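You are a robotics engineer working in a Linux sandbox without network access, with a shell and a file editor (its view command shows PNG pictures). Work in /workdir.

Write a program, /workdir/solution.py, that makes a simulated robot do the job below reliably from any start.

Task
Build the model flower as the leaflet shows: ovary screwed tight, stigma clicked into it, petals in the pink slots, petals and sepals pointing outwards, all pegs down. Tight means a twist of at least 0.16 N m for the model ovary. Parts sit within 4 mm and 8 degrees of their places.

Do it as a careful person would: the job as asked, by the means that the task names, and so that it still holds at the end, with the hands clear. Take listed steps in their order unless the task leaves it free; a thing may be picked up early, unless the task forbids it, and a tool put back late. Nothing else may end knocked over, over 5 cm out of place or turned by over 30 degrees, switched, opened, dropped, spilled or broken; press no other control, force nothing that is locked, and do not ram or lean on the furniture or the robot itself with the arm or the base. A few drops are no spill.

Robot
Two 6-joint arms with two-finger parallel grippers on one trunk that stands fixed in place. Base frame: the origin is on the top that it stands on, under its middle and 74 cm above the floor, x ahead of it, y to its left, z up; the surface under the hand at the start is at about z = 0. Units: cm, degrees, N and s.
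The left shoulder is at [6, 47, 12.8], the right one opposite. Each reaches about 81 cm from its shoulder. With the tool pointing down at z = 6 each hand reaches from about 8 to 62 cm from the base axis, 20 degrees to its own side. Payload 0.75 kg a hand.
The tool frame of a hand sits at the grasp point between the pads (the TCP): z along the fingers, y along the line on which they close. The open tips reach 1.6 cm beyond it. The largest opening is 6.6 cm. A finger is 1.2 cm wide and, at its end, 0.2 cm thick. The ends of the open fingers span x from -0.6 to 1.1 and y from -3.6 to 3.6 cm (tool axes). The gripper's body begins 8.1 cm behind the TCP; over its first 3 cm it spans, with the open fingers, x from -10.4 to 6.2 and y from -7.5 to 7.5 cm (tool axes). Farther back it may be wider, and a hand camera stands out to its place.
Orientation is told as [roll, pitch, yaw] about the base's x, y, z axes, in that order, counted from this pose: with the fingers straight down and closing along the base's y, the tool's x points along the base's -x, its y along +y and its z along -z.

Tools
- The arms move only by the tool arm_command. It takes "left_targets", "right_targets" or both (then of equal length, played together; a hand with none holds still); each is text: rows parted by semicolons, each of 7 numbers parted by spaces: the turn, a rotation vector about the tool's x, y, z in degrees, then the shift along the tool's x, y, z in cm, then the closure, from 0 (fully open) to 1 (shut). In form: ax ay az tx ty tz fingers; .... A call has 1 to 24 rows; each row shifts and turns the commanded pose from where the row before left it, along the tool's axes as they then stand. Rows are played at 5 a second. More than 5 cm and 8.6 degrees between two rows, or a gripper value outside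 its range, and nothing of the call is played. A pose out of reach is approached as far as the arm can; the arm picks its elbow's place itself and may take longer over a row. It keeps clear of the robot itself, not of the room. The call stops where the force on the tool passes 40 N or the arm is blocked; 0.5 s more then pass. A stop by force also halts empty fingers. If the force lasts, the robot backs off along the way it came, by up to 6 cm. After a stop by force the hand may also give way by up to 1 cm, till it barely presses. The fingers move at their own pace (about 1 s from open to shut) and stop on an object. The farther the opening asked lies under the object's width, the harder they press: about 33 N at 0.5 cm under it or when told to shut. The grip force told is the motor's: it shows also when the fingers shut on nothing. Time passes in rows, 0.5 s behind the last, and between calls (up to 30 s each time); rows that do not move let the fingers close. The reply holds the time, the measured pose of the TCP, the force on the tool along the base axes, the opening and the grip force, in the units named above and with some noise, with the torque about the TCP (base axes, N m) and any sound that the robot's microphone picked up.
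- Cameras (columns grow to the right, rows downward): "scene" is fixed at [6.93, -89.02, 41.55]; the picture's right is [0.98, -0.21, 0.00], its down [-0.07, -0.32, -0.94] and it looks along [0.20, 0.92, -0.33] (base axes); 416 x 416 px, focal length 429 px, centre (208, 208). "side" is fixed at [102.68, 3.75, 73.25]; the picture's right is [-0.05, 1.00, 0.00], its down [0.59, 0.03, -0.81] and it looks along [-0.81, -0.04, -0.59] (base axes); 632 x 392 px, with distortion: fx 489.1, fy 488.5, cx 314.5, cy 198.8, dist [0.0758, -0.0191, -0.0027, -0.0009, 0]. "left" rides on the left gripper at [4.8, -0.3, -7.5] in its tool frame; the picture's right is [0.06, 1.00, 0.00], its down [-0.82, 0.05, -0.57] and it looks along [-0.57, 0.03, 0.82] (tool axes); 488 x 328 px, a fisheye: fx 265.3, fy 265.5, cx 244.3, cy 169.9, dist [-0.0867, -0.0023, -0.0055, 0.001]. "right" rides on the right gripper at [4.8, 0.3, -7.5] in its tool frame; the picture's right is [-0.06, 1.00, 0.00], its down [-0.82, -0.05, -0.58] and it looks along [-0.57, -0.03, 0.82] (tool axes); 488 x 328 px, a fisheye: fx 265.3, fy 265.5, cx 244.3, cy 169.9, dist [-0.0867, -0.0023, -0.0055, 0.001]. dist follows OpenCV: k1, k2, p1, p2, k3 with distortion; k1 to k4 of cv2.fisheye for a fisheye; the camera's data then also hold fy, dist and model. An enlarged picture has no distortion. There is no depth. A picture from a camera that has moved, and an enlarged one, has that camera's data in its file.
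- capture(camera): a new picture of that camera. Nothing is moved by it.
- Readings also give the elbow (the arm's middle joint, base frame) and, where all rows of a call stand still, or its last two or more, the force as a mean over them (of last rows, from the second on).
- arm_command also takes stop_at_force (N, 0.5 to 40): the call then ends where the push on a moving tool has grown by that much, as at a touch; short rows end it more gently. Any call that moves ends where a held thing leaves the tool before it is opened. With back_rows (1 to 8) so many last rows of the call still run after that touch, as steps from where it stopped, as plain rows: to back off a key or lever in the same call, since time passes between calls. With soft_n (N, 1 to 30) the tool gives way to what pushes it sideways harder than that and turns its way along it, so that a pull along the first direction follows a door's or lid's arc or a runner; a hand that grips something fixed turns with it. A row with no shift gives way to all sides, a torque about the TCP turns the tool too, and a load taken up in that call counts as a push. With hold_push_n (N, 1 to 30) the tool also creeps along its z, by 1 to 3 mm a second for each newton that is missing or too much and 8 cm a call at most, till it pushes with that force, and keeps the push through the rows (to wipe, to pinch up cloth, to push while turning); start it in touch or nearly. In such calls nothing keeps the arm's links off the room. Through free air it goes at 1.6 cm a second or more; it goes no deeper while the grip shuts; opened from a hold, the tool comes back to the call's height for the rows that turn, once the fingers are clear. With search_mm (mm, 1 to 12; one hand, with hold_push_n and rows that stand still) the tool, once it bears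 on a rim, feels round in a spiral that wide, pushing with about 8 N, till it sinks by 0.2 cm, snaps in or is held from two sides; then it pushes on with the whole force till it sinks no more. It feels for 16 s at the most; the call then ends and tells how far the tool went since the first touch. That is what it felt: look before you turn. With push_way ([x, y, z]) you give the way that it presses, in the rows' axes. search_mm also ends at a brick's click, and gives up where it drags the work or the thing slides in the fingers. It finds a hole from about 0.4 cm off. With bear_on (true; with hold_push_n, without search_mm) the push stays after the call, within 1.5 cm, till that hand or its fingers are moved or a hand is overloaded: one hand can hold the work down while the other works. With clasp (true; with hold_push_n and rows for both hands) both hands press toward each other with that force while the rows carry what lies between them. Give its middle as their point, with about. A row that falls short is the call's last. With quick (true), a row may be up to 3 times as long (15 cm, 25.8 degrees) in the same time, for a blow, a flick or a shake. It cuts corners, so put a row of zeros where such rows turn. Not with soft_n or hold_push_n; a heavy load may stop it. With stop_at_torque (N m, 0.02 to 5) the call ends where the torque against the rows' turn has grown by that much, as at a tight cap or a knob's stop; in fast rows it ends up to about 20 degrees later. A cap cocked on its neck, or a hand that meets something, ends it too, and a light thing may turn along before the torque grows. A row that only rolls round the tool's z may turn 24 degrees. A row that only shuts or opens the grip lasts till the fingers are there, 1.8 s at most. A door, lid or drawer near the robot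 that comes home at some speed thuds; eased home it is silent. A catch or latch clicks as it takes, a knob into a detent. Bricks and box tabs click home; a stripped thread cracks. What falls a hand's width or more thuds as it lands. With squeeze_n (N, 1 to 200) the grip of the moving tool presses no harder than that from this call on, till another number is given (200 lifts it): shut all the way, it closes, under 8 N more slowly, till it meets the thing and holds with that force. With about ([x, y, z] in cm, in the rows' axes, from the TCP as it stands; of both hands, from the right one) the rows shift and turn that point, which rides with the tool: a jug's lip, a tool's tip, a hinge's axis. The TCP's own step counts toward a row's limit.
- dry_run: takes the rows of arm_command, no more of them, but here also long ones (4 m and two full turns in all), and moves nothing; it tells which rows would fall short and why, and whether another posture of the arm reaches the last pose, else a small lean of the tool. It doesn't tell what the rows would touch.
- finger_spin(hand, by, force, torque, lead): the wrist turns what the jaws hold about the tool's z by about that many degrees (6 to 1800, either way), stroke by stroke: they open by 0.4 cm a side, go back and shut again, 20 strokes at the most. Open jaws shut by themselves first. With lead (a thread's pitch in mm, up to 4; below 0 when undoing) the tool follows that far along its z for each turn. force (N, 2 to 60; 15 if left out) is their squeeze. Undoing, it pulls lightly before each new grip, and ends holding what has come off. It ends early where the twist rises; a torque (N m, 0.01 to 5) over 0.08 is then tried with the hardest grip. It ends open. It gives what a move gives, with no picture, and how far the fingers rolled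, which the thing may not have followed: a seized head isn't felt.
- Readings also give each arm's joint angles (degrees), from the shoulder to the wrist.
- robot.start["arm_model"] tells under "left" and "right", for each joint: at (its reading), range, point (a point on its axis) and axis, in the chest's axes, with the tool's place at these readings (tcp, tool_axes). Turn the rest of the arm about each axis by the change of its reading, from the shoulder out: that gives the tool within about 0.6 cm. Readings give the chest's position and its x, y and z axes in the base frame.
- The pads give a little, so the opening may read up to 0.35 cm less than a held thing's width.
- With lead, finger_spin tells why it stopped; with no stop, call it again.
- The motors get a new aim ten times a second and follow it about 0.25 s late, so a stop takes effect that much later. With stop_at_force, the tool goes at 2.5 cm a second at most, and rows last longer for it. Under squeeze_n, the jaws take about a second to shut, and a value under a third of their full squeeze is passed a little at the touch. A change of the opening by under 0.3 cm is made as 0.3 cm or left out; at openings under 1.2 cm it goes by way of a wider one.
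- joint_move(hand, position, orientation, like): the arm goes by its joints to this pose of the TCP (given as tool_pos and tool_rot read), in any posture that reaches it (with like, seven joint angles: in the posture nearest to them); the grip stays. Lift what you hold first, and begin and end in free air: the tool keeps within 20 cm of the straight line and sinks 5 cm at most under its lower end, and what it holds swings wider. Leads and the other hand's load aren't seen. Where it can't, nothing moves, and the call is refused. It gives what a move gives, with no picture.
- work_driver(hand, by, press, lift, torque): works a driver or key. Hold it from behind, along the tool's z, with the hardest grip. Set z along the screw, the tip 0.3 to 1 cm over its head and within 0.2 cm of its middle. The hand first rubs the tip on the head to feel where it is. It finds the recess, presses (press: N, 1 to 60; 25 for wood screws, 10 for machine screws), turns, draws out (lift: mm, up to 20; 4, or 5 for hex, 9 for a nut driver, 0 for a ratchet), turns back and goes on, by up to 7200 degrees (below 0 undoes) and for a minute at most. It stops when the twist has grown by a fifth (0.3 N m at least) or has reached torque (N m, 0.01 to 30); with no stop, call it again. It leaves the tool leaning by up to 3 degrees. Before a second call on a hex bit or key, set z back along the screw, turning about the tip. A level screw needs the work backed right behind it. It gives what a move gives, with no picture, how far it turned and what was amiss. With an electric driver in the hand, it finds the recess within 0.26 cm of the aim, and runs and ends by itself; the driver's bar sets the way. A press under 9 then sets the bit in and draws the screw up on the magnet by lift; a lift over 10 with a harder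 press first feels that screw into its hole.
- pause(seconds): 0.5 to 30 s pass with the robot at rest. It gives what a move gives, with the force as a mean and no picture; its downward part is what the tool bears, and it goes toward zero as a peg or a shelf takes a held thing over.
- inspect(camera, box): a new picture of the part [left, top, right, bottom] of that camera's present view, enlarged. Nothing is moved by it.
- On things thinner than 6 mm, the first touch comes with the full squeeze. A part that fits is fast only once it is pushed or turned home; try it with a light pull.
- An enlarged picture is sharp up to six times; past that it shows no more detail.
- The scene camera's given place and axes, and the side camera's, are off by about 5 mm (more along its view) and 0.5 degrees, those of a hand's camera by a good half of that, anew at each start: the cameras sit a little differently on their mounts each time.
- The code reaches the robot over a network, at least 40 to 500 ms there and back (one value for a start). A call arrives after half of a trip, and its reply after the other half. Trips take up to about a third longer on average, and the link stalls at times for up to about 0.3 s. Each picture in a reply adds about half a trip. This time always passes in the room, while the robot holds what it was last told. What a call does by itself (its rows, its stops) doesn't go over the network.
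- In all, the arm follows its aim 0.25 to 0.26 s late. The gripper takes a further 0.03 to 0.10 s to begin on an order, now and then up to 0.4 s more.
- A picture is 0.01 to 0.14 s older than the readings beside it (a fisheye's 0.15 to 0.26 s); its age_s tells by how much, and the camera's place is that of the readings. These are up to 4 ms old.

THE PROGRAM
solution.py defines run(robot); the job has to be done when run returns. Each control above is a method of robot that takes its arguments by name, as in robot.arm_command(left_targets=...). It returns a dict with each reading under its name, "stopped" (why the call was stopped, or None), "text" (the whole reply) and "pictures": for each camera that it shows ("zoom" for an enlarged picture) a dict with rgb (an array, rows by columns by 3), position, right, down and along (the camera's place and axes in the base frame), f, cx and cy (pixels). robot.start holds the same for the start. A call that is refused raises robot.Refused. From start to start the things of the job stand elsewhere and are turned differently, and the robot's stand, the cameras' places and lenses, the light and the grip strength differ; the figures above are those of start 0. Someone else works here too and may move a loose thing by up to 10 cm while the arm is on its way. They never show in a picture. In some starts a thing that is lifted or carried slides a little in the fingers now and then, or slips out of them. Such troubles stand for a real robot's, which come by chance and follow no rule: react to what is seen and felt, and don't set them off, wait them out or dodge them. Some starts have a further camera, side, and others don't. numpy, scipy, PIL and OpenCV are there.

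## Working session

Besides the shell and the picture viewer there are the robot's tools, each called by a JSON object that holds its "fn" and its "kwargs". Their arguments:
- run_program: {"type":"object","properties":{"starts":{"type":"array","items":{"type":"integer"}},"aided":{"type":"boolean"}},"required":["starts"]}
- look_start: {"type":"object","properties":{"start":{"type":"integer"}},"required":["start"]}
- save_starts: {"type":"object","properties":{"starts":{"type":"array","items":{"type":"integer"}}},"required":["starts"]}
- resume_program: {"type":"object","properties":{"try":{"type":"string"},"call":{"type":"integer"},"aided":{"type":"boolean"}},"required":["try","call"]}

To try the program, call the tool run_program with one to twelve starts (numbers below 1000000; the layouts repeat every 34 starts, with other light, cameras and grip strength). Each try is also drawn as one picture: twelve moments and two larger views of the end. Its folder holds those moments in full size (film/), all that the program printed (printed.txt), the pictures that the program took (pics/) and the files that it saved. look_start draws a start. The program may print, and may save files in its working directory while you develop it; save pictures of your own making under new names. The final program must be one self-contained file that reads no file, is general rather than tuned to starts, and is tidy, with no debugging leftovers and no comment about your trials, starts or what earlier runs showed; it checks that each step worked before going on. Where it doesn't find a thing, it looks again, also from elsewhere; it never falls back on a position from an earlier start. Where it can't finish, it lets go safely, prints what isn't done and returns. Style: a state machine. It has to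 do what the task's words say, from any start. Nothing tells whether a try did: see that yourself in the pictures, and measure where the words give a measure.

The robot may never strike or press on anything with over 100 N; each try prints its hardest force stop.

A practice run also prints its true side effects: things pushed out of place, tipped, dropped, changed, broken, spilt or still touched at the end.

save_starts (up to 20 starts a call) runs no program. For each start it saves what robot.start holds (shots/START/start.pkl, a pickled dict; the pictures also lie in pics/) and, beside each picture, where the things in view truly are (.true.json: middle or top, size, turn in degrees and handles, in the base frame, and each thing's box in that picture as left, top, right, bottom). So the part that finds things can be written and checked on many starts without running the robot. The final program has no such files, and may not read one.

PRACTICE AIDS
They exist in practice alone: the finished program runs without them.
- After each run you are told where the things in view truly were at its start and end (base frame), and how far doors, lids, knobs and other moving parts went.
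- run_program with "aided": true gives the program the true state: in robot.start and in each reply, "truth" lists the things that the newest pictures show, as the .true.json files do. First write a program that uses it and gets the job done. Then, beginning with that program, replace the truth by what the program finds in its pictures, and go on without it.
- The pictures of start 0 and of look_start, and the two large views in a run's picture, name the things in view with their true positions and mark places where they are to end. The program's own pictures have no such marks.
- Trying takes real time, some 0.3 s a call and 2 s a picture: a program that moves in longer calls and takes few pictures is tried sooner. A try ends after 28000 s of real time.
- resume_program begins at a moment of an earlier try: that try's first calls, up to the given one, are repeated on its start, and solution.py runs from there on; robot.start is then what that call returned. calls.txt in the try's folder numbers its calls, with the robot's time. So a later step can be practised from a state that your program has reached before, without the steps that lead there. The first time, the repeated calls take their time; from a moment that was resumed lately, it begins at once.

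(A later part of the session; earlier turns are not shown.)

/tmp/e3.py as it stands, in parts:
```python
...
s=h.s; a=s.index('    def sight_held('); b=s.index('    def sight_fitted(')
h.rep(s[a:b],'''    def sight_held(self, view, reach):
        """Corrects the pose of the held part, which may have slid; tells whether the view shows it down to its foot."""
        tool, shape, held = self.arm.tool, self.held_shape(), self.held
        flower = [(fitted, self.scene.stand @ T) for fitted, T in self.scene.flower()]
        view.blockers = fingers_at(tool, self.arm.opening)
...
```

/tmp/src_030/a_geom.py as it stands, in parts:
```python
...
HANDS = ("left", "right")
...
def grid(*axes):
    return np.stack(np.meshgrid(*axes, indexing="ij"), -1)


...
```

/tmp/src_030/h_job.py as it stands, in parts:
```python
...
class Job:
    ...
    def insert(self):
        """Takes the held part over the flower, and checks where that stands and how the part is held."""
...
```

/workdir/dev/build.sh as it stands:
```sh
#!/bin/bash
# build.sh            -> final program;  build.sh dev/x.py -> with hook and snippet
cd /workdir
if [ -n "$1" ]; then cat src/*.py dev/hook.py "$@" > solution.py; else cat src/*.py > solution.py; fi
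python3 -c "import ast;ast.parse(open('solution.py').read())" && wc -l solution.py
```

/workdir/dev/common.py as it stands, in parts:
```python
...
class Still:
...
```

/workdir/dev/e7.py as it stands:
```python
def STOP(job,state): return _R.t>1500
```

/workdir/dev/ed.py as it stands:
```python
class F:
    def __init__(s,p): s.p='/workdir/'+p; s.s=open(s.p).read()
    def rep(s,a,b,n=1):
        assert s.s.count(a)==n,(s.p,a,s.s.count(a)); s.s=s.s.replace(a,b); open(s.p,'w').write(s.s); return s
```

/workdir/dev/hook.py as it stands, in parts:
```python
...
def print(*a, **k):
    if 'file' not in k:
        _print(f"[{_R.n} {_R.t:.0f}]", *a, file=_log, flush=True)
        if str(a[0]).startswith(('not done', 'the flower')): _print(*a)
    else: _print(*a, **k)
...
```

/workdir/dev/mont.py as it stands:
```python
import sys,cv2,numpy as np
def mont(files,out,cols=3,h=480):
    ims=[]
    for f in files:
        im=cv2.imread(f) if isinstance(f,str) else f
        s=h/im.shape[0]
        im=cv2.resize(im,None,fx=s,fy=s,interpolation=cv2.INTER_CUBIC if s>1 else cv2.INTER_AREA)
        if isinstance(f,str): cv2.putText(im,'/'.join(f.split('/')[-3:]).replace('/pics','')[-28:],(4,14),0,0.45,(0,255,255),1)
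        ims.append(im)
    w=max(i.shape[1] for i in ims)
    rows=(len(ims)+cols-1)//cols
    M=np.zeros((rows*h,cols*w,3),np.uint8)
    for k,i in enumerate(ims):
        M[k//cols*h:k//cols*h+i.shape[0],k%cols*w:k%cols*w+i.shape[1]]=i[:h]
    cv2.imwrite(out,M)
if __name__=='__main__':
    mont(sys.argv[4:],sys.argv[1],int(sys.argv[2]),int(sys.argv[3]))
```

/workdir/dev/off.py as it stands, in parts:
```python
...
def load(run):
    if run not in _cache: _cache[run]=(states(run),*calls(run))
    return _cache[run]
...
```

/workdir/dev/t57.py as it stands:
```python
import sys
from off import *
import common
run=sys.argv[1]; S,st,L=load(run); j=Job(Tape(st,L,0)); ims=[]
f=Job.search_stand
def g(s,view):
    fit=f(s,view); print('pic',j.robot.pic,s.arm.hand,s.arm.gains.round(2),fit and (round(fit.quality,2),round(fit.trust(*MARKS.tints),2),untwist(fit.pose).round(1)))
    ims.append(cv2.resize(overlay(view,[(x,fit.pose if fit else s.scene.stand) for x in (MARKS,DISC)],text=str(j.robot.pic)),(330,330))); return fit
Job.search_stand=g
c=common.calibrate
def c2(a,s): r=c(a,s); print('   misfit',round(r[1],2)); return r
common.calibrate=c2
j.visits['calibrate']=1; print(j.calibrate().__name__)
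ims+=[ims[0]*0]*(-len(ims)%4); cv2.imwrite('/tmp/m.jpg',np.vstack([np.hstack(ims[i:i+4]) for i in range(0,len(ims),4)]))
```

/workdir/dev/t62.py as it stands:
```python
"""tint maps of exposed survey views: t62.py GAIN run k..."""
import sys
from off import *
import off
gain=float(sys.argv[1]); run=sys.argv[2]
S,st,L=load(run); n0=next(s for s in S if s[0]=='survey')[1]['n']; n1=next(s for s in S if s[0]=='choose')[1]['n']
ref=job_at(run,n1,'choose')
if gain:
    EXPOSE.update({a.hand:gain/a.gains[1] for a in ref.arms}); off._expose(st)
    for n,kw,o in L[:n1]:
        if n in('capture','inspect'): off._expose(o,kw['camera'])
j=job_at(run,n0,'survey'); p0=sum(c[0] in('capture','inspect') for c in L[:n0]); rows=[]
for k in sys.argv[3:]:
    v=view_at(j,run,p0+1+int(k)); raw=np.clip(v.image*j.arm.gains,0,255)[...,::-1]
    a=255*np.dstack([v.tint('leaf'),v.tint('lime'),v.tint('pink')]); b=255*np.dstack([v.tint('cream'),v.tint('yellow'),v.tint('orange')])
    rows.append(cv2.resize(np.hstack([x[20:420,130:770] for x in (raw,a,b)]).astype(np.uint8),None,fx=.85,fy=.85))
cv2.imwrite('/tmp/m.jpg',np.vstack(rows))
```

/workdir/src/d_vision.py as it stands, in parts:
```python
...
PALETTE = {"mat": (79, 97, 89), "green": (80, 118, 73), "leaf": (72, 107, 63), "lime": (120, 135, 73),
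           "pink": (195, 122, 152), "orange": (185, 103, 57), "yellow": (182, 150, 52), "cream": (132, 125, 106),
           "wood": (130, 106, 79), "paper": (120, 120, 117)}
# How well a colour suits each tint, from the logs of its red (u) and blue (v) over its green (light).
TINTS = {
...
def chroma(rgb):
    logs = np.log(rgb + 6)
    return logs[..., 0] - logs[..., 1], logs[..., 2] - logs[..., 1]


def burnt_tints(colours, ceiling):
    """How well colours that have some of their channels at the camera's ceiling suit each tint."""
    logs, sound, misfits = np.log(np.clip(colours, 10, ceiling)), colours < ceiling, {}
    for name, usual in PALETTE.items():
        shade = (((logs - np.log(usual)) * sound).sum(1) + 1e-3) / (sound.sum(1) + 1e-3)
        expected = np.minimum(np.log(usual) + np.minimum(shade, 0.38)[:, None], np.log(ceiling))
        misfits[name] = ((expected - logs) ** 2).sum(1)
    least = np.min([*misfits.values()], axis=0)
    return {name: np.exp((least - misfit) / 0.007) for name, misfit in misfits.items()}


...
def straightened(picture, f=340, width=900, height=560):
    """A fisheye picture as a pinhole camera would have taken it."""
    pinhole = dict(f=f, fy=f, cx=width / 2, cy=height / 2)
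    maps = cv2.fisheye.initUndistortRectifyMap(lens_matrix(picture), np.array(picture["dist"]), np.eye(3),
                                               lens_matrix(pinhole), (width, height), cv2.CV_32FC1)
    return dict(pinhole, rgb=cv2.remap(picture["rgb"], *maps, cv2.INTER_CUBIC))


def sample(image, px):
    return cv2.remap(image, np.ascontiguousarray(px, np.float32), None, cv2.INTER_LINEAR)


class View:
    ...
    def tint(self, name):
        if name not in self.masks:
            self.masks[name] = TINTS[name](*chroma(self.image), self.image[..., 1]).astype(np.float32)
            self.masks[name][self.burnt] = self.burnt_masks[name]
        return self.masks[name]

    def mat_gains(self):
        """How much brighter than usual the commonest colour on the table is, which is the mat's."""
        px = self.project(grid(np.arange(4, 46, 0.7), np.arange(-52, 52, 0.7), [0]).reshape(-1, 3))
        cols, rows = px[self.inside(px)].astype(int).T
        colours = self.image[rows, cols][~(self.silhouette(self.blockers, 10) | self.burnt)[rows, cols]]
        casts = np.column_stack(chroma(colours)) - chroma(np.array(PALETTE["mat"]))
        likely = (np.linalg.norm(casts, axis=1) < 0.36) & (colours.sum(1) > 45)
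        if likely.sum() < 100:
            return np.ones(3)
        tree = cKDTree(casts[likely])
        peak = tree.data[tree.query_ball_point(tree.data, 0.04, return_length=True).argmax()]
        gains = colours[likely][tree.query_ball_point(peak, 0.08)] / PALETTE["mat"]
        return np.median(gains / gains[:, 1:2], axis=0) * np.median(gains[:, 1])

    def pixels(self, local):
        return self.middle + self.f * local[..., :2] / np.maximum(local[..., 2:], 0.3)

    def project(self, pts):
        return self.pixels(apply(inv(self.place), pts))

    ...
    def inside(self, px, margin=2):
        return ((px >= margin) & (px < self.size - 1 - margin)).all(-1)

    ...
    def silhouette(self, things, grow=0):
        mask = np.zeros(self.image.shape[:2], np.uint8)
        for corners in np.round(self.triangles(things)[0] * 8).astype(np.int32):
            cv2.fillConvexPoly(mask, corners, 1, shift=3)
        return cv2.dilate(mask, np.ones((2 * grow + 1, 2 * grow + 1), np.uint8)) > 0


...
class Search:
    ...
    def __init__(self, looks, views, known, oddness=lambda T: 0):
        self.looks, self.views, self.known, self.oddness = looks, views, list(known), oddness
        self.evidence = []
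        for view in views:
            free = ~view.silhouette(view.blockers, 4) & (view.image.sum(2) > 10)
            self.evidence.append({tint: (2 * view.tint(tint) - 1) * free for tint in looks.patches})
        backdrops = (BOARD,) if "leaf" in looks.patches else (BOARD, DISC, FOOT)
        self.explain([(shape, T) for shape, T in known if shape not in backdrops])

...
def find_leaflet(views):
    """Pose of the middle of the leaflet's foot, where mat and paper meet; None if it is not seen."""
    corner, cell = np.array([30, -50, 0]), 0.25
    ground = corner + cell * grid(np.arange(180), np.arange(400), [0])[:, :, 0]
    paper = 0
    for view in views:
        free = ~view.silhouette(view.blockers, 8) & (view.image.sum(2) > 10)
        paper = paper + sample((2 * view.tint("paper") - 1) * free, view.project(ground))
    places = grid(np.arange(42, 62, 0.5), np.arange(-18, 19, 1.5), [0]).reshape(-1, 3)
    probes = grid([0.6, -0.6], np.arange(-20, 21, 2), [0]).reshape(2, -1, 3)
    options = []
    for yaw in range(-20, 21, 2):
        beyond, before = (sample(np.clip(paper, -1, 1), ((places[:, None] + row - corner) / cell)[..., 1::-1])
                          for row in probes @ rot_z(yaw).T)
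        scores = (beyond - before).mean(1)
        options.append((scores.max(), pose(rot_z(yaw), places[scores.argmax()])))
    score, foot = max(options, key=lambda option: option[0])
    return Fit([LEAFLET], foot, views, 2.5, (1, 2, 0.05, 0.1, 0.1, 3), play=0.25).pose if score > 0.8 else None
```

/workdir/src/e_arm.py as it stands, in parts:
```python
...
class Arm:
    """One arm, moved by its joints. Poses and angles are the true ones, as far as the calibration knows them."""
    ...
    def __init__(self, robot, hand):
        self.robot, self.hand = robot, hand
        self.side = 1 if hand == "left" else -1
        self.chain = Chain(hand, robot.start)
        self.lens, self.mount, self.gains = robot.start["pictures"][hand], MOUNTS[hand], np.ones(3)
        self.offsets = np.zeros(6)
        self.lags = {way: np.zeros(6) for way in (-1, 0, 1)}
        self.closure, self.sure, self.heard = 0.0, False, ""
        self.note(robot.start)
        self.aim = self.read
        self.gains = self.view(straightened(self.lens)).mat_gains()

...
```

View /tmp/m.jpg

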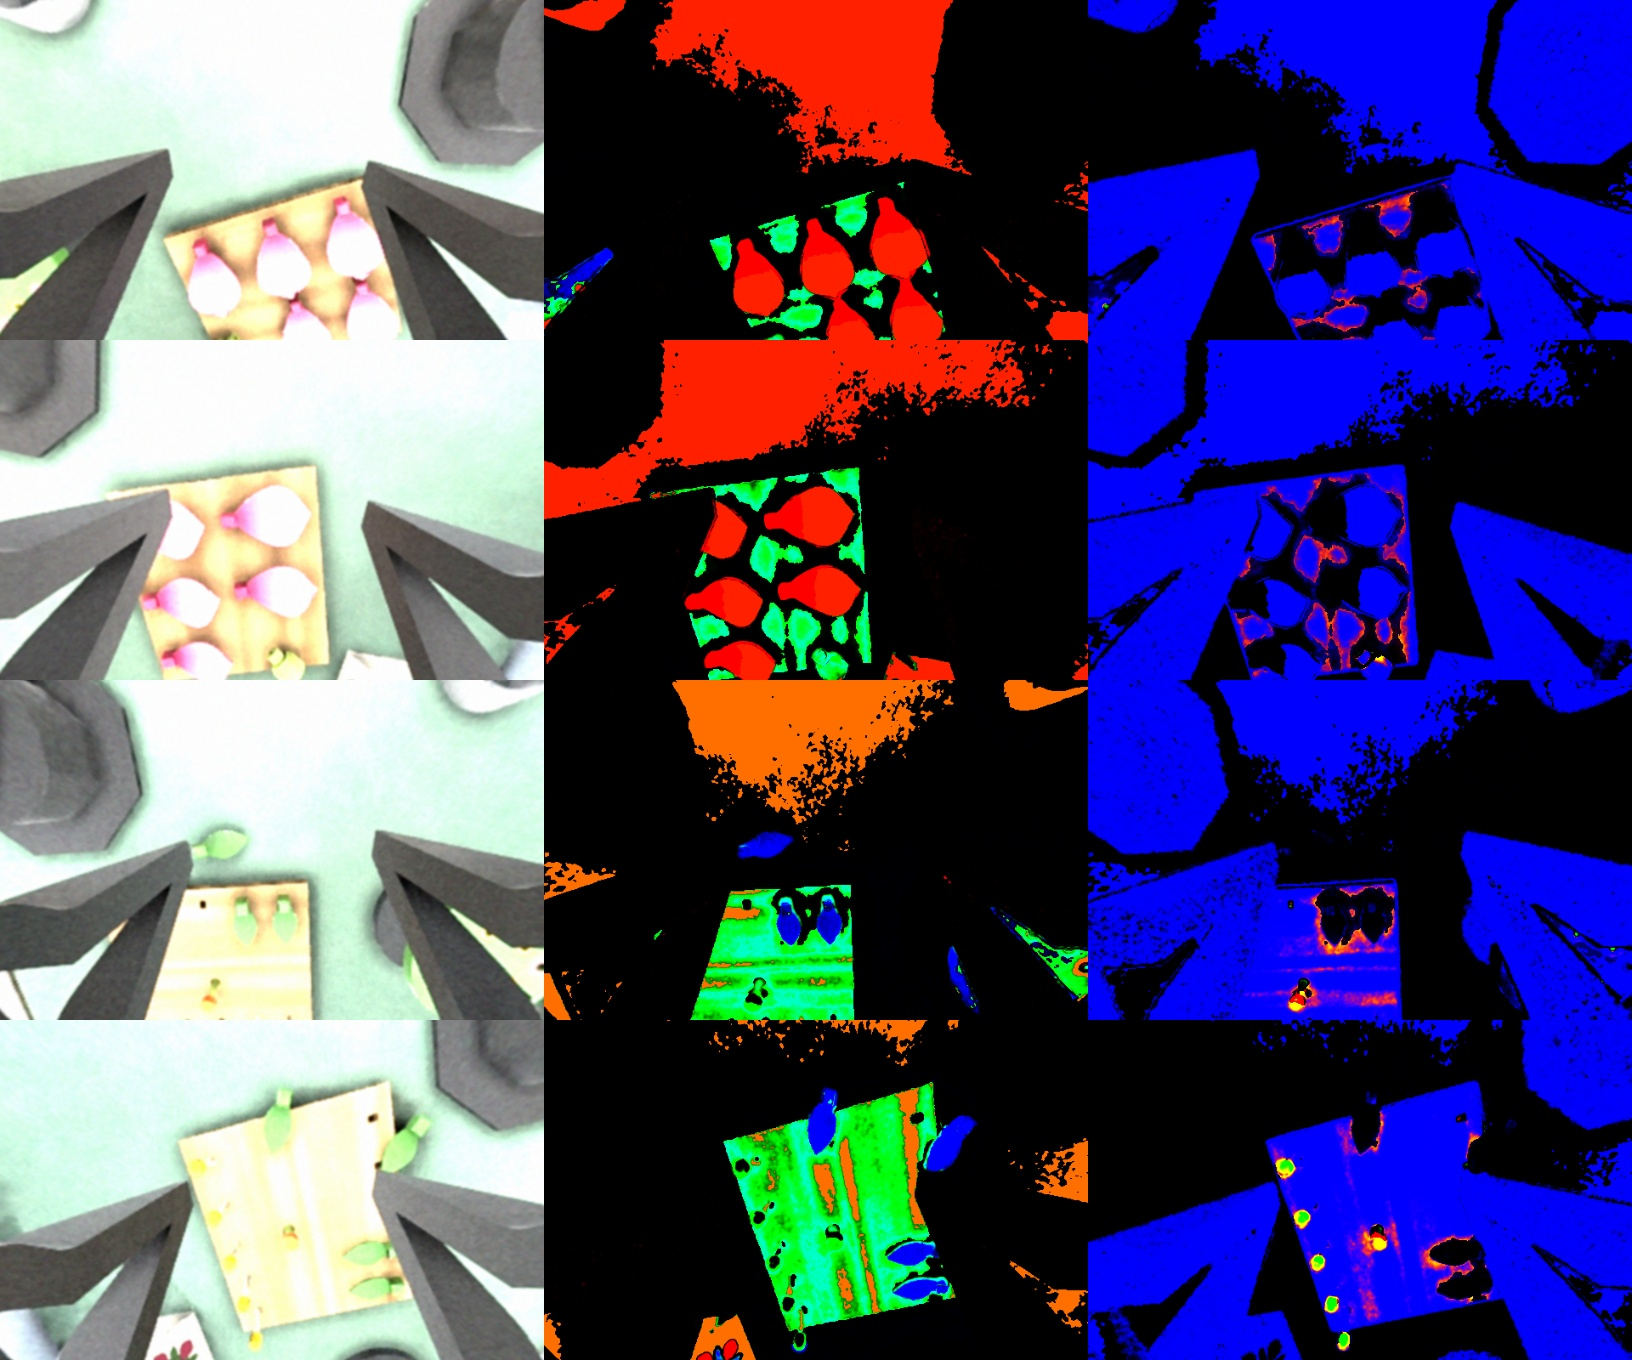

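```bash
cd /workdir; cat > /tmp/p.py <<'E'
import sys; sys.path.insert(0,'dev')
from ed import F
f=F('src/d_vision.py')
f.rep('''    def mat_gains(self):''','''    def evidence(self, name):
        """From -1 to 1 for each pixel; less for a burnt-out one that may as well be of the mat or a board."""
        values = 2 * self.tint(name) - 1
        rivals = np.max([self.burnt_masks[other] for other in ("mat", "wood") if other != name], axis=0)
        values[self.burnt] = np.maximum(-1, values[self.burnt] - 0.7 * rivals)
        return values * (~self.silhouette(self.blockers, 4) & (self.image.sum(2) > 10))

    def mat_gains(self):''')
f.rep('''        self.evidence = []
        for view in views:
            free = ~view.silhouette(view.blockers, 4) & (view.image.sum(2) > 10)
            self.evidence.append({tint: (2 * view.tint(tint) - 1) * free for tint in looks.patches})
''','''        self.evidence = [{tint: view.evidence(tint) for tint in looks.patches} for view in views]
''')
f.rep('''    paper = 0
    for view in views:
        free = ~view.silhouette(view.blockers, 8) & (view.image.sum(2) > 10)
        paper = paper + sample((2 * view.tint("paper") - 1) * free, view.project(ground))
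''','''    paper = sum(sample(view.evidence("paper") * ~view.silhouette(view.blockers, 8), view.project(ground))
                for view in views)
''')
E
python3 /tmp/p.py; cd dev
R1=$(cd ../runs; ls -d 030_start1{07,08,09,14,16,19}); R2=$(cd ../runs; ls -d 030_start1{20,21,22,23,24})
(OMP_NUM_THREADS=1 python3 t61.py 2.35 $R1 > /tmp/a.txt 2>&1 &  OMP_NUM_THREADS=1 python3 t61.py 2.35 $R2 > /tmp/b.txt 2>&1; wait); cat /tmp/a.txt /tmp/b.txt | sed 's/np.float64//g' | cut -c1-400
```

```text
030_start107 [(2.19), (2.22)] missing {} ref missing 0 boards [(0.1), (0.0)] leaflet [0.4 0. ] off [('sepal', [27.0, -26.6, 2.0], [0.1, 9.4])] 24s
030_start108 [(2.31), (2.31)] missing {} ref missing 0 boards [(0.1), (0.1)] leaflet [1.1 0. ] off [('petal', [26.5, 41.2, 2.1], [0.7, 1.4]), ('petal', [39.0, 36.2, 4.2], [1.4, 2.6]), ('petal', [38.4, 27.6, 4.1], [1.4, 0.7]), ('sepal', [23.8, -16.8, 1.4], [0.1, 9.2]), ('sepal', [28.7, -26.1, 2.0], [0.1, 12.9]), ('stamen', [44.9, -35.1, 4.1], [0.8, 2.6])] 23s
030_start109 [(2.2), (2.26)] missing {'stamen': 3} ref missing 0 boards [(0.0), (0.1)] leaflet [1.7 0. ] off [('sepal', [26.0, -21.7, 1.8], [0.1, 10.5])] 26s
030_start114 [(2.27), (2.34)] missing {} ref missing 0 boards [(0.1), (0.0)] leaflet [0.3 0. ] off [('ovary', [43.1, 13.3, 2.8], [0.5, 0.3]), ('sepal', [26.5, -21.3, 1.6], [0.4, 9.6])] 22s
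030_start116 [(2.28), (2.29)] missing {'stamen': 4} ref missing 0 boards [(0.1), (0.1)] leaflet [0.1 0. ] off [('petal', [26.8, 25.1, 2.0], [0.5, 1.7]), ('petal', [42.7, 37.5, 2.1], [0.6, 1.8]), ('sepal', [26.1, -21.3, 1.9], [0.1, 10.2])] 24s
030_start119 [(2.26), (2.23)] missing {} ref missing 0 boards [(0.0), (0.1)] leaflet [0.1 0. ] off [('petal', [23.1, 40.3, 1.9], [0.5, 0.4]), ('stamen', [41.8, -36.7, 4.0], [0.9, 6.0])] 21s
030_start120 [(2.17), (2.22)] missing {'stamen': 2} ref missing 0 boards [(0.2), (0.0)] leaflet [0.1 0. ] off [] 24s
030_start121 [(2.3), (2.19)] missing {} ref missing 0 boards [(0.1), (0.0)] leaflet [0.1 0. ] off [('petal', [39.2, 43.7, 1.9], [0.6, 1.2])] 23s
030_start122 [(2.19), (2.17)] missing {'sepal': 4, 'stamen': 5} ref missing 0 boards [(0.0), (0.1)] leaflet [0. 0.] off [('petal', [21.2, 39.8, 1.8], [0.4, 0.6])] 23s
030_start123 [(2.31), (2.32)] missing {'stamen': 2} ref missing 0 boards [(0.0), (0.1)] leaflet [0.3 0. ] off [('sepal', [22.6, -44.0, 2.0], [0.1, 10.4])] 24s
030_start124 [(2.27), (2.35)] missing {} ref missing 0 boards [(0.0), (0.0)] leaflet [0.1 0. ] off [('petal', [36.1, 41.3, 2.1], [0.6, 2.7]), ('petal', [24.0, 20.8, 4.1], [1.4, 1.1]), ('sepal', [23.3, -16.0, 1.8], [0.1, 8.3])] 23s
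```

```bash
cd /workdir/dev; python3 t62.py 2.35 030_start122 5 7 8
```

```text
(no output)
```

View /tmp/m.jpg

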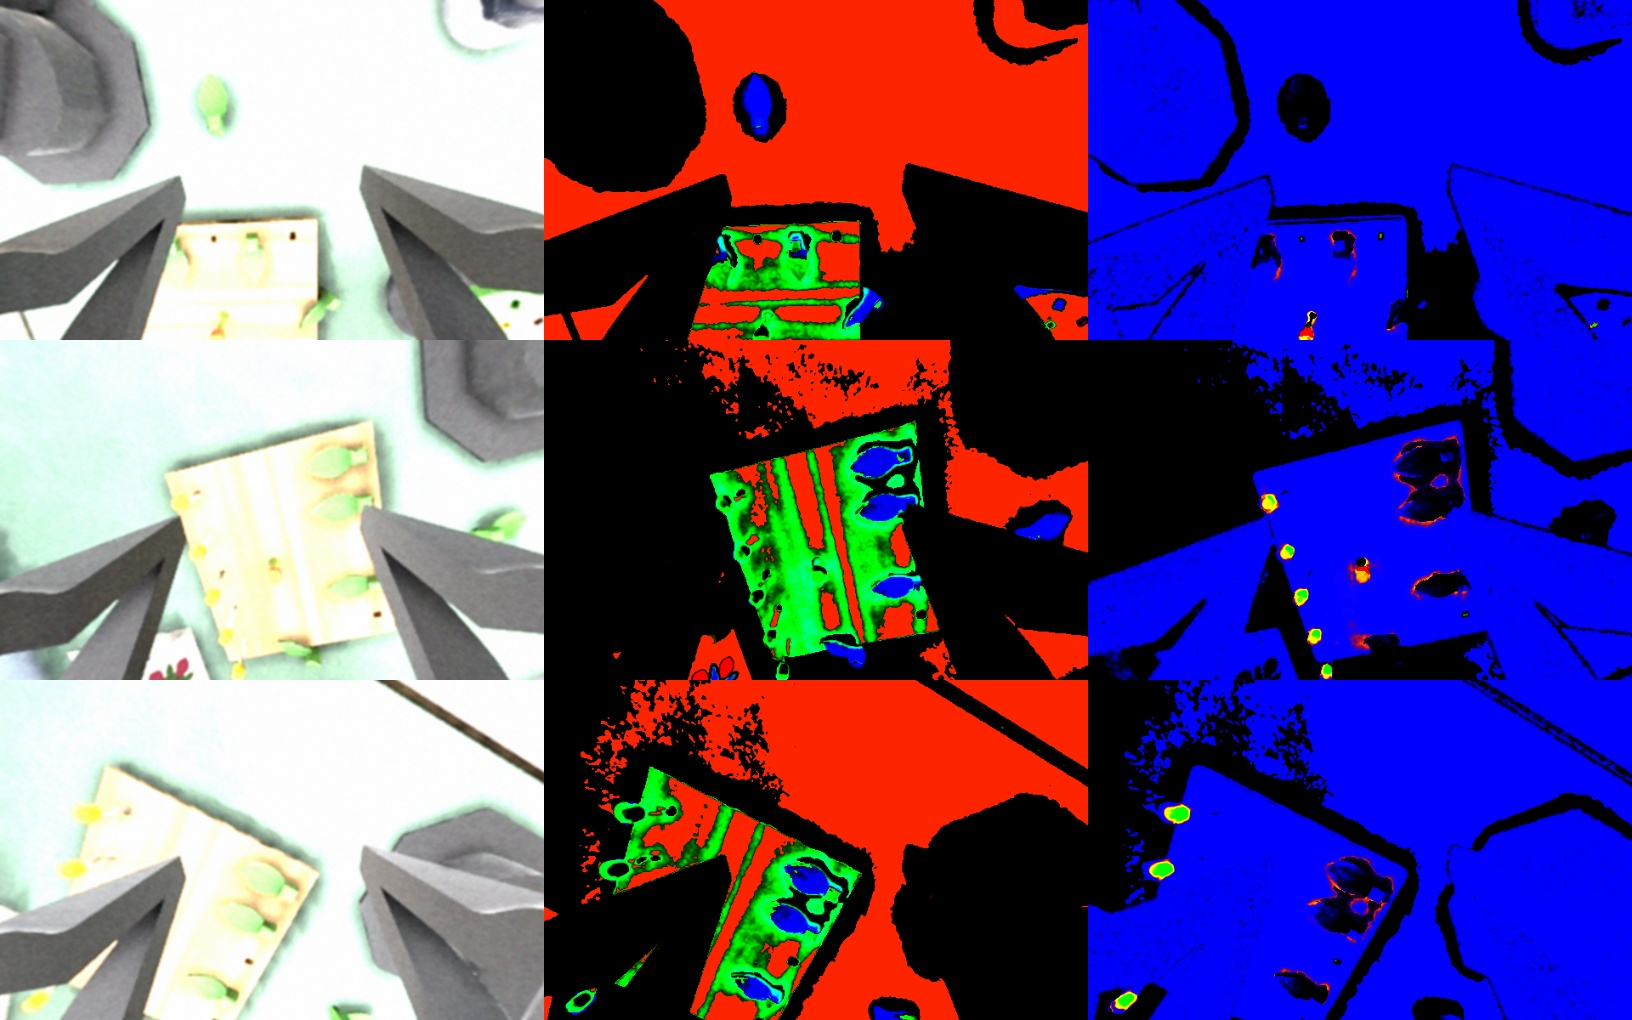

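{"fn": "save_starts", "kwargs": {"starts": [2000,2001,2002,2003,2004,2005,2006,2007,2008,2009,2010,2011,2012,2013,2014,2015,2016,2017,2018,2019]}}

```text
shots/2000: start.pkl, pics/000_scene.true.json, pics/000_right.true.json, pics/000_left.true.json, pics/000_side.true.json
shots/2001: start.pkl, pics/000_scene.true.json, pics/000_right.true.json, pics/000_left.true.json, pics/000_side.true.json
shots/2002: start.pkl, pics/000_scene.true.json, pics/000_right.true.json, pics/000_left.true.json, pics/000_side.true.json
shots/2003: start.pkl, pics/000_scene.true.json, pics/000_right.true.json, pics/000_left.true.json, pics/000_side.true.json
shots/2004: start.pkl, pics/000_scene.true.json, pics/000_right.true.json, pics/000_left.true.json, pics/000_side.true.json
shots/2005: start.pkl, pics/000_scene.true.json, pics/000_right.true.json, pics/000_left.true.json, pics/000_side.true.json
shots/2006: start.pkl, pics/000_scene.true.json, pics/000_right.true.json, pics/000_left.true.json, pics/000_side.true.json
shots/2007: start.pkl, pics/000_scene.true.json, pics/000_right.true.json, pics/000_left.true.json, pics/000_side.true.json
shots/2008: start.pkl, pics/000_scene.true.json, pics/000_right.true.json, pics/000_left.true.json, pics/000_side.true.json
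shots/2009: start.pkl, pics/000_scene.true.json, pics/000_right.true.json, pics/000_left.true.json, pics/000_side.true.json
shots/2010: start.pkl, pics/000_scene.true.json, pics/000_right.true.json, pics/000_left.true.json, pics/000_side.true.json
shots/2011: start.pkl, pics/000_scene.true.json, pics/000_right.true.json, pics/000_left.true.json, pics/000_side.true.json
shots/2012: start.pkl, pics/000_scene.true.json, pics/000_right.true.json, pics/000_left.true.json, pics/000_side.true.json
shots/2013: start.pkl, pics/000_scene.true.json, pics/000_right.true.json, pics/000_left.true.json, pics/000_side.true.json
shots/2014: start.pkl, pics/000_scene.true.json, pics/000_right.true.json, pics/000_left.true.json, pics/000_side.true.json
shots/2015: start.pkl, pics/000_scene.true.json, pics/000_right.true.json, pics/000_left.true.json, pics/000_side.true.json
shots/2016: start.pkl, pics/000_scene.true.json, pics/000_right.true.json, pics/000_left.true.json, pics/000_side.true.json
shots/2017: start.pkl, pics/000_scene.true.json, pics/000_right.true.json, pics/000_left.true.json, pics/000_side.true.json
shots/2018: start.pkl, pics/000_scene.true.json, pics/000_right.true.json, pics/000_left.true.json, pics/000_side.true.json
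shots/2019: start.pkl, pics/000_scene.true.json, pics/000_right.true.json, pics/000_left.true.json, pics/000_side.true.json
```

{"fn": "save_starts", "kwargs": {"starts": [2020,2021,2022,2023,2024,2025,2026,2027,2028,2029,2030,2031,2032,2033,2034,2035,2036,2037,2038,2039]}}

```text
shots/2020: start.pkl, pics/000_scene.true.json, pics/000_right.true.json, pics/000_left.true.json, pics/000_side.true.json
shots/2021: start.pkl, pics/000_scene.true.json, pics/000_right.true.json, pics/000_left.true.json, pics/000_side.true.json
shots/2022: start.pkl, pics/000_scene.true.json, pics/000_right.true.json, pics/000_left.true.json, pics/000_side.true.json
shots/2023: start.pkl, pics/000_scene.true.json, pics/000_right.true.json, pics/000_left.true.json, pics/000_side.true.json
shots/2024: start.pkl, pics/000_scene.true.json, pics/000_right.true.json, pics/000_left.true.json, pics/000_side.true.json
shots/2025: start.pkl, pics/000_scene.true.json, pics/000_right.true.json, pics/000_left.true.json, pics/000_side.true.json
shots/2026: start.pkl, pics/000_scene.true.json, pics/000_right.true.json, pics/000_left.true.json, pics/000_side.true.json
shots/2027: start.pkl, pics/000_scene.true.json, pics/000_right.true.json, pics/000_left.true.json, pics/000_side.true.json
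shots/2028: start.pkl, pics/000_scene.true.json, pics/000_right.true.json, pics/000_left.true.json, pics/000_side.true.json
shots/2029: start.pkl, pics/000_scene.true.json, pics/000_right.true.json, pics/000_left.true.json, pics/000_side.true.json
shots/2030: start.pkl, pics/000_scene.true.json, pics/000_right.true.json, pics/000_left.true.json, pics/000_side.true.json
shots/2031: start.pkl, pics/000_scene.true.json, pics/000_right.true.json, pics/000_left.true.json, pics/000_side.true.json
shots/2032: start.pkl, pics/000_scene.true.json, pics/000_right.true.json, pics/000_left.true.json, pics/000_side.true.json
shots/2033: start.pkl, pics/000_scene.true.json, pics/000_right.true.json, pics/000_left.true.json, pics/000_side.true.json
shots/2034: start.pkl, pics/000_scene.true.json, pics/000_right.true.json, pics/000_left.true.json, pics/000_side.true.json
shots/2035: start.pkl, pics/000_scene.true.json, pics/000_right.true.json, pics/000_left.true.json, pics/000_side.true.json
shots/2036: start.pkl, pics/000_scene.true.json, pics/000_right.true.json, pics/000_left.true.json, pics/000_side.true.json
shots/2037: start.pkl, pics/000_scene.true.json, pics/000_right.true.json, pics/000_left.true.json, pics/000_side.true.json
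shots/2038: start.pkl, pics/000_scene.true.json, pics/000_right.true.json, pics/000_left.true.json, pics/000_side.true.json
shots/2039: start.pkl, pics/000_scene.true.json, pics/000_right.true.json, pics/000_left.true.json, pics/000_side.true.json
```

{"fn": "save_starts", "kwargs": {"starts": [2040,2041,2042,2043,2044,2045,2046,2047,2048,2049,2050,2051,2052,2053,2054,2055,2056,2057,2058,2059]}}

```text
shots/2040: start.pkl, pics/000_scene.true.json, pics/000_right.true.json, pics/000_left.true.json, pics/000_side.true.json
shots/2041: start.pkl, pics/000_scene.true.json, pics/000_right.true.json, pics/000_left.true.json, pics/000_side.true.json
shots/2042: start.pkl, pics/000_scene.true.json, pics/000_right.true.json, pics/000_left.true.json, pics/000_side.true.json
shots/2043: start.pkl, pics/000_scene.true.json, pics/000_right.true.json, pics/000_left.true.json, pics/000_side.true.json
shots/2044: start.pkl, pics/000_scene.true.json, pics/000_right.true.json, pics/000_left.true.json, pics/000_side.true.json
shots/2045: start.pkl, pics/000_scene.true.json, pics/000_right.true.json, pics/000_left.true.json, pics/000_side.true.json
shots/2046: start.pkl, pics/000_scene.true.json, pics/000_right.true.json, pics/000_left.true.json, pics/000_side.true.json
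shots/2047: start.pkl, pics/000_scene.true.json, pics/000_right.true.json, pics/000_left.true.json, pics/000_side.true.json
shots/2048: start.pkl, pics/000_scene.true.json, pics/000_right.true.json, pics/000_left.true.json, pics/000_side.true.json
shots/2049: start.pkl, pics/000_scene.true.json, pics/000_right.true.json, pics/000_left.true.json, pics/000_side.true.json
shots/2050: start.pkl, pics/000_scene.true.json, pics/000_right.true.json, pics/000_left.true.json, pics/000_side.true.json
shots/2051: start.pkl, pics/000_scene.true.json, pics/000_right.true.json, pics/000_left.true.json, pics/000_side.true.json
shots/2052: start.pkl, pics/000_scene.true.json, pics/000_right.true.json, pics/000_left.true.json, pics/000_side.true.json
shots/2053: start.pkl, pics/000_scene.true.json, pics/000_right.true.json, pics/000_left.true.json, pics/000_side.true.json
shots/2054: start.pkl, pics/000_scene.true.json, pics/000_right.true.json, pics/000_left.true.json, pics/000_side.true.json
shots/2055: start.pkl, pics/000_scene.true.json, pics/000_right.true.json, pics/000_left.true.json, pics/000_side.true.json
shots/2056: start.pkl, pics/000_scene.true.json, pics/000_right.true.json, pics/000_left.true.json, pics/000_side.true.json
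shots/2057: start.pkl, pics/000_scene.true.json, pics/000_right.true.json, pics/000_left.true.json, pics/000_side.true.json
shots/2058: start.pkl, pics/000_scene.true.json, pics/000_right.true.json, pics/000_left.true.json, pics/000_side.true.json
shots/2059: start.pkl, pics/000_scene.true.json, pics/000_right.true.json, pics/000_left.true.json, pics/000_side.true.json
```

{"fn": "save_starts", "kwargs": {"starts": [2060,2061,2062,2063,2064,2065,2066,2067,2068,2069,2070,2071,2072,2073,2074,2075,2076,2077,2078,2079]}}

```text
shots/2060: start.pkl, pics/000_scene.true.json, pics/000_right.true.json, pics/000_left.true.json, pics/000_side.true.json
shots/2061: start.pkl, pics/000_scene.true.json, pics/000_right.true.json, pics/000_left.true.json, pics/000_side.true.json
shots/2062: start.pkl, pics/000_scene.true.json, pics/000_right.true.json, pics/000_left.true.json, pics/000_side.true.json
shots/2063: start.pkl, pics/000_scene.true.json, pics/000_right.true.json, pics/000_left.true.json, pics/000_side.true.json
shots/2064: start.pkl, pics/000_scene.true.json, pics/000_right.true.json, pics/000_left.true.json, pics/000_side.true.json
shots/2065: start.pkl, pics/000_scene.true.json, pics/000_right.true.json, pics/000_left.true.json, pics/000_side.true.json
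shots/2066: start.pkl, pics/000_scene.true.json, pics/000_right.true.json, pics/000_left.true.json, pics/000_side.true.json
shots/2067: start.pkl, pics/000_scene.true.json, pics/000_right.true.json, pics/000_left.true.json, pics/000_side.true.json
shots/2068: start.pkl, pics/000_scene.true.json, pics/000_right.true.json, pics/000_left.true.json, pics/000_side.true.json
shots/2069: start.pkl, pics/000_scene.true.json, pics/000_right.true.json, pics/000_left.true.json, pics/000_side.true.json
shots/2070: start.pkl, pics/000_scene.true.json, pics/000_right.true.json, pics/000_left.true.json, pics/000_side.true.json
shots/2071: start.pkl, pics/000_scene.true.json, pics/000_right.true.json, pics/000_left.true.json, pics/000_side.true.json
shots/2072: start.pkl, pics/000_scene.true.json, pics/000_right.true.json, pics/000_left.true.json, pics/000_side.true.json
shots/2073: start.pkl, pics/000_scene.true.json, pics/000_right.true.json, pics/000_left.true.json, pics/000_side.true.json
shots/2074: start.pkl, pics/000_scene.true.json, pics/000_right.true.json, pics/000_left.true.json, pics/000_side.true.json
shots/2075: start.pkl, pics/000_scene.true.json, pics/000_right.true.json, pics/000_left.true.json, pics/000_side.true.json
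shots/2076: start.pkl, pics/000_scene.true.json, pics/000_right.true.json, pics/000_left.true.json, pics/000_side.true.json
shots/2077: start.pkl, pics/000_scene.true.json, pics/000_right.true.json, pics/000_left.true.json, pics/000_side.true.json
shots/2078: start.pkl, pics/000_scene.true.json, pics/000_right.true.json, pics/000_left.true.json, pics/000_side.true.json
shots/2079: start.pkl, pics/000_scene.true.json, pics/000_right.true.json, pics/000_left.true.json, pics/000_side.true.json
```

{"fn": "save_starts", "kwargs": {"starts": [2080,2081,2082,2083,2084,2085,2086,2087,2088,2089,2090,2091,2092,2093,2094,2095,2096,2097,2098,2099]}}

```text
shots/2080: start.pkl, pics/000_scene.true.json, pics/000_right.true.json, pics/000_left.true.json, pics/000_side.true.json
shots/2081: start.pkl, pics/000_scene.true.json, pics/000_right.true.json, pics/000_left.true.json, pics/000_side.true.json
shots/2082: start.pkl, pics/000_scene.true.json, pics/000_right.true.json, pics/000_left.true.json, pics/000_side.true.json
shots/2083: start.pkl, pics/000_scene.true.json, pics/000_right.true.json, pics/000_left.true.json, pics/000_side.true.json
shots/2084: start.pkl, pics/000_scene.true.json, pics/000_right.true.json, pics/000_left.true.json, pics/000_side.true.json
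shots/2085: start.pkl, pics/000_scene.true.json, pics/000_right.true.json, pics/000_left.true.json, pics/000_side.true.json
shots/2086: start.pkl, pics/000_scene.true.json, pics/000_right.true.json, pics/000_left.true.json, pics/000_side.true.json
shots/2087: start.pkl, pics/000_scene.true.json, pics/000_right.true.json, pics/000_left.true.json, pics/000_side.true.json
shots/2088: start.pkl, pics/000_scene.true.json, pics/000_right.true.json, pics/000_left.true.json, pics/000_side.true.json
shots/2089: start.pkl, pics/000_scene.true.json, pics/000_right.true.json, pics/000_left.true.json, pics/000_side.true.json
shots/2090: start.pkl, pics/000_scene.true.json, pics/000_right.true.json, pics/000_left.true.json, pics/000_side.true.json
shots/2091: start.pkl, pics/000_scene.true.json, pics/000_right.true.json, pics/000_left.true.json, pics/000_side.true.json
shots/2092: start.pkl, pics/000_scene.true.json, pics/000_right.true.json, pics/000_left.true.json, pics/000_side.true.json
shots/2093: start.pkl, pics/000_scene.true.json, pics/000_right.true.json, pics/000_left.true.json, pics/000_side.true.json
shots/2094: start.pkl, pics/000_scene.true.json, pics/000_right.true.json, pics/000_left.true.json, pics/000_side.true.json
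shots/2095: start.pkl, pics/000_scene.true.json, pics/000_right.true.json, pics/000_left.true.json, pics/000_side.true.json
shots/2096: start.pkl, pics/000_scene.true.json, pics/000_right.true.json, pics/000_left.true.json, pics/000_side.true.json
shots/2097: start.pkl, pics/000_scene.true.json, pics/000_right.true.json, pics/000_left.true.json, pics/000_side.true.json
shots/2098: start.pkl, pics/000_scene.true.json, pics/000_right.true.json, pics/000_left.true.json, pics/000_side.true.json
shots/2099: start.pkl, pics/000_scene.true.json, pics/000_right.true.json, pics/000_left.true.json, pics/000_side.true.json
```

```bash
cd /workdir/dev; cat > t58.py <<'E'
from common import *
R={}
def stats(st,h):
    a=Arm(Still(st),h); im=a.lens['rgb'].astype(np.float32); c=im[40:-40,100:-100]
    noise=1.48*np.median(np.abs(c-cv2.GaussianBlur(c,(0,0),1.2)))
    g=cv2.GaussianBlur(c.mean(2),(0,0),.6); s1=np.percentile(np.hypot(*np.gradient(g)),99.5); g=cv2.GaussianBlur(c.mean(2),(0,0),2); s2=np.percentile(np.hypot(*np.gradient(g)),99.5)
    return a.gains[1],np.log(a.gains[0]/a.gains[1]),np.log(a.gains[2]/a.gains[1]),noise/a.gains[1],s1/s2
for f in glob.glob('/workdir/shots/*/start.pkl'):
    st=pickle.load(open(f,'rb'))
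    for h in HANDS: R[f.split('/')[-2]+h[0]]=stats(st,h)
print(len(R))
for i,n in enumerate(['gain','u','v','noise','sharp']):
    x=sorted((round(float(v[i]),2),k) for k,v in R.items()); print(n,'low',x[:6],'median',x[len(x)//2][0],'high',x[-6:])
E
python3 t58.py; df -h /workdir | tail -1; du -sh ../runs ../shots
```

```text
308
gain low [(0.59, '1019l'), (0.75, '2058r'), (0.77, '2053r'), (0.77, '2077l'), (0.78, '24l'), (0.79, '2041r')] median 0.98 high [(1.32, '2090r'), (1.33, '2078r'), (1.33, '2094l'), (1.36, '2067l'), (1.38, '17l'), (1.38, '2071r')]
u low [(-0.11, '1012l'), (-0.11, '2034l'), (-0.1, '2032r'), (-0.08, '1007r'), (-0.08, '2064r'), (-0.08, '2083l')] median -0.0 high [(0.07, '3r'), (0.07, '6l'), (0.09, '2076r'), (0.14, '2049r'), (0.19, '19r'), (0.29, '2057l')]
v low [(-0.18, '19r'), (-0.16, '2057l'), (-0.15, '2025l'), (-0.14, '2049r'), (-0.12, '25r'), (-0.11, '2060r')] median -0.03 high [(0.06, '2083l'), (0.06, '2086l'), (0.06, '29l'), (0.07, '1012l'), (0.07, '2072l'), (0.08, '2032r')]
noise low [(0.75, '2072l'), (0.77, '2099r'), (0.78, '1018l'), (0.83, '0r'), (0.86, '2l'), (0.87, '2096r')] median 1.59 high [(2.91, '2051l'), (2.98, '2082l'), (3.1, '2053r'), (3.16, '2060l'), (3.18, '1019l'), (3.19, '2062l')]
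sharp low [(1.7, '2027r'), (1.73, '1r'), (1.73, '2042r'), (1.73, '2050r'), (1.74, '1013l'), (1.76, '1008r')] median 2.08 high [(2.38, '2069r'), (2.39, '32r'), (2.41, '2071r'), (2.42, '1012r'), (2.47, '2043r'), (2.55, '2065r')]
/dev/vda        252G  8.4G   73G  11% /
6.0G	../runs
491M	../shots
```

```bash
cd /workdir/dev; cat > t63.py <<'E'
from common import *
R={}; ims=[]
for f in glob.glob('/workdir/shots/*/start.pkl'):
    st=pickle.load(open(f,'rb'))
    for h in HANDS:
        a=Arm(Still(st),h); v=a.view(straightened(a.lens)); m=v.silhouette(v.blockers)&(v.image.sum(2)>30)
        c=v.image[m]; u,w=chroma(c); R[f.split('/')[-2]+h[0]]=(np.median(u),np.median(w),np.median(c[:,1]))
        if f.split('/')[-2]+h[0] in('2057l','19r','2049r','2025l'): ims.append(a.lens['rgb'][...,::-1])
for i,n in enumerate(['u','v','light']):
    x=sorted((round(float(v[i]),2),k) for k,v in R.items()); print(n,'low',x[:6],'median',x[len(x)//2][0],'high',x[-6:])
cv2.imwrite('/tmp/m.jpg',np.vstack([np.hstack(ims[:2]),np.hstack(ims[2:])]))
E
python3 t63.py
```

```text
u low [(-0.36, '2057l'), (-0.05, '2032r'), (-0.04, '1007r'), (-0.04, '1009r'), (-0.04, '1018l'), (-0.04, '12r')] median -0.03 high [(-0.01, '25r'), (-0.01, '2l'), (-0.01, '32l'), (-0.01, '6l'), (-0.01, '9l'), (0.01, '19r')]
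v low [(-0.01, '19r'), (0.0, '2049r'), (0.01, '19l'), (0.01, '2025l'), (0.01, '2037l'), (0.01, '2043l')] median 0.03 high [(0.05, '1018l'), (0.05, '2034l'), (0.05, '2040l'), (0.05, '2070r'), (0.05, '32r'), (0.21, '2057l')]
light low [(29.49, '2058l'), (30.53, '1004l'), (31.57, '2034r'), (32.29, '8r'), (32.3, '23l'), (32.54, '2012l')] median 38.49 high [(43.73, '2090l'), (44.0, '2025l'), (44.27, '2053l'), (45.31, '2060r'), (46.01, '2022l'), (48.14, '1019r')]
```

View /tmp/m.jpg

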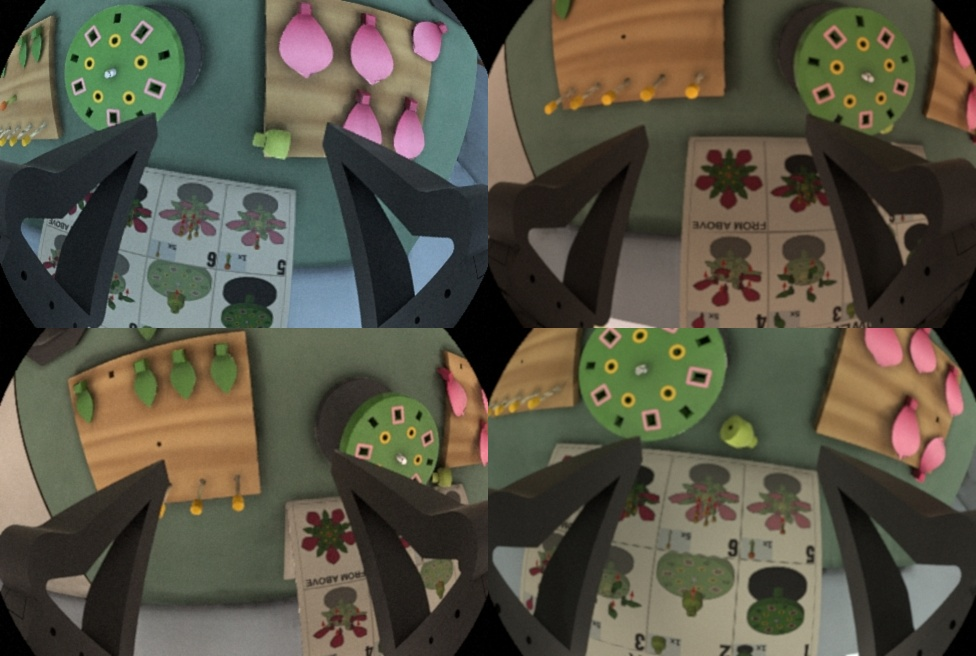

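```bash
cd /workdir; cat > /tmp/p.py <<'E'
import sys; sys.path.insert(0,'dev')
from ed import F
f=F('src/d_vision.py')
a=f.s.index('    def mat_gains(self):'); b=f.s.index('    def pixels(self, local):')
f.rep(f.s[a:b],'''    def gains(self):
        """How much brighter than usual each colour is: roughly by the fingers, then by the mat."""
        fingers = self.image[self.silhouette(self.blockers) & (self.image.sum(2) > 15)]
        rough = median_colour(fingers / FINGER_COLOUR)
        px = self.project(grid(np.arange(4, 46, 0.7), np.arange(-52, 52, 0.7), [0]).reshape(-1, 3))
        cols, rows = px[self.inside(px)].astype(int).T
        colours = self.image[rows, cols][~(self.silhouette(self.blockers, 10) | self.burnt)[rows, cols]]
        casts = np.column_stack(chroma(colours / rough)) - chroma(np.array(PALETTE["mat"]))
        mat = colours[np.linalg.norm(casts, axis=1) < 0.1]
        return median_colour(mat / PALETTE["mat"]) if len(mat) > 100 else rough

''')
f.rep('''def burnt_tints(''','''def median_colour(colours):
    light = colours.mean(1, keepdims=True)
    return np.median(colours / light, axis=0) * np.median(light)


def burnt_tints(''')
f.rep('''# How well a colour''','''FINGER_COLOUR = (37, 38.5, 40)
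# How well a colour''')
F('src/e_arm.py').rep('.mat_gains()','.gains()')
E
python3 /tmp/p.py; cd dev; python3 t58.py; python3 t63.py; python3 t57.py 030_start128 2>&1 | tail -5
```

```text
308
gain low [(0.58, '1019l'), (0.74, '2058r'), (0.76, '2053r'), (0.77, '2077l'), (0.78, '2041r'), (0.78, '2063l')] median 0.98 high [(1.32, '2090r'), (1.32, '2094l'), (1.33, '2078r'), (1.36, '2067l'), (1.37, '2071r'), (1.38, '17l')]
u low [(-0.12, '2057l'), (-0.11, '1012l'), (-0.11, '2034l'), (-0.1, '2032r'), (-0.08, '1007r'), (-0.08, '2064r')] median 0.0 high [(0.07, '3r'), (0.07, '6l'), (0.08, '2075r'), (0.09, '2076r'), (0.14, '2049r'), (0.19, '19r')]
v low [(-0.18, '19r'), (-0.15, '2025l'), (-0.14, '2049r'), (-0.12, '25r'), (-0.11, '2060r'), (-0.11, '2065l')] median -0.03 high [(0.06, '2083l'), (0.06, '2086l'), (0.06, '29l'), (0.07, '1012l'), (0.07, '2072l'), (0.08, '2032r')]
noise low [(0.74, '2072l'), (0.77, '2099r'), (0.78, '1018l'), (0.83, '0r'), (0.87, '2096r'), (0.87, '2l')] median 1.6 high [(2.93, '2051l'), (3.0, '2082l'), (3.11, '2053r'), (3.19, '2060l'), (3.2, '1019l'), (3.21, '2062l')]
sharp low [(1.7, '2027r'), (1.73, '1r'), (1.73, '2042r'), (1.73, '2050r'), (1.74, '1013l'), (1.76, '1008r')] median 2.08 high [(2.38, '2069r'), (2.39, '32r'), (2.41, '2071r'), (2.42, '1012r'), (2.47, '2043r'), (2.55, '2065r')]
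u low [(-0.05, '2032r'), (-0.04, '1007r'), (-0.04, '1009r'), (-0.04, '1018l'), (-0.04, '12r'), (-0.04, '13r')] median -0.03 high [(-0.01, '26l'), (-0.01, '2l'), (-0.01, '32l'), (-0.01, '6l'), (-0.01, '9l'), (0.01, '19r')]
v low [(-0.0, '19r'), (0.0, '2049r'), (0.01, '19l'), (0.01, '2025l'), (0.01, '2037l'), (0.01, '2065l')] median 0.03 high [(0.05, '1010l'), (0.05, '1018l'), (0.05, '2034l'), (0.05, '2040l'), (0.05, '2070r'), (0.05, '32r')]
light low [(29.54, '2058l'), (30.62, '1004l'), (31.74, '2034r'), (32.37, '23l'), (32.48, '8r'), (32.56, '2012l')] median 38.66 high [(43.9, '16l'), (44.15, '2025l'), (44.54, '2053l'), (45.49, '2060r'), (46.07, '2022l'), (48.33, '1019r')]
pic 12 left [2.32 2.29 2.31] (np.float64(0.89), np.float64(0.75), array([25.1,  2.1, 11.2,  0.2, -0.3, 24.9]))
   misfit 1.0
pic 13 left [2.32 2.29 2.31] (np.float64(0.9), np.float64(0.83), array([25.1,  2.1, 11.2,  0.1,  0.3, 24.9]))
   misfit 0.97
survey
```

```bash
cd /workdir; dev/build.sh dev/e7.py
```

```text
2243 solution.py
```

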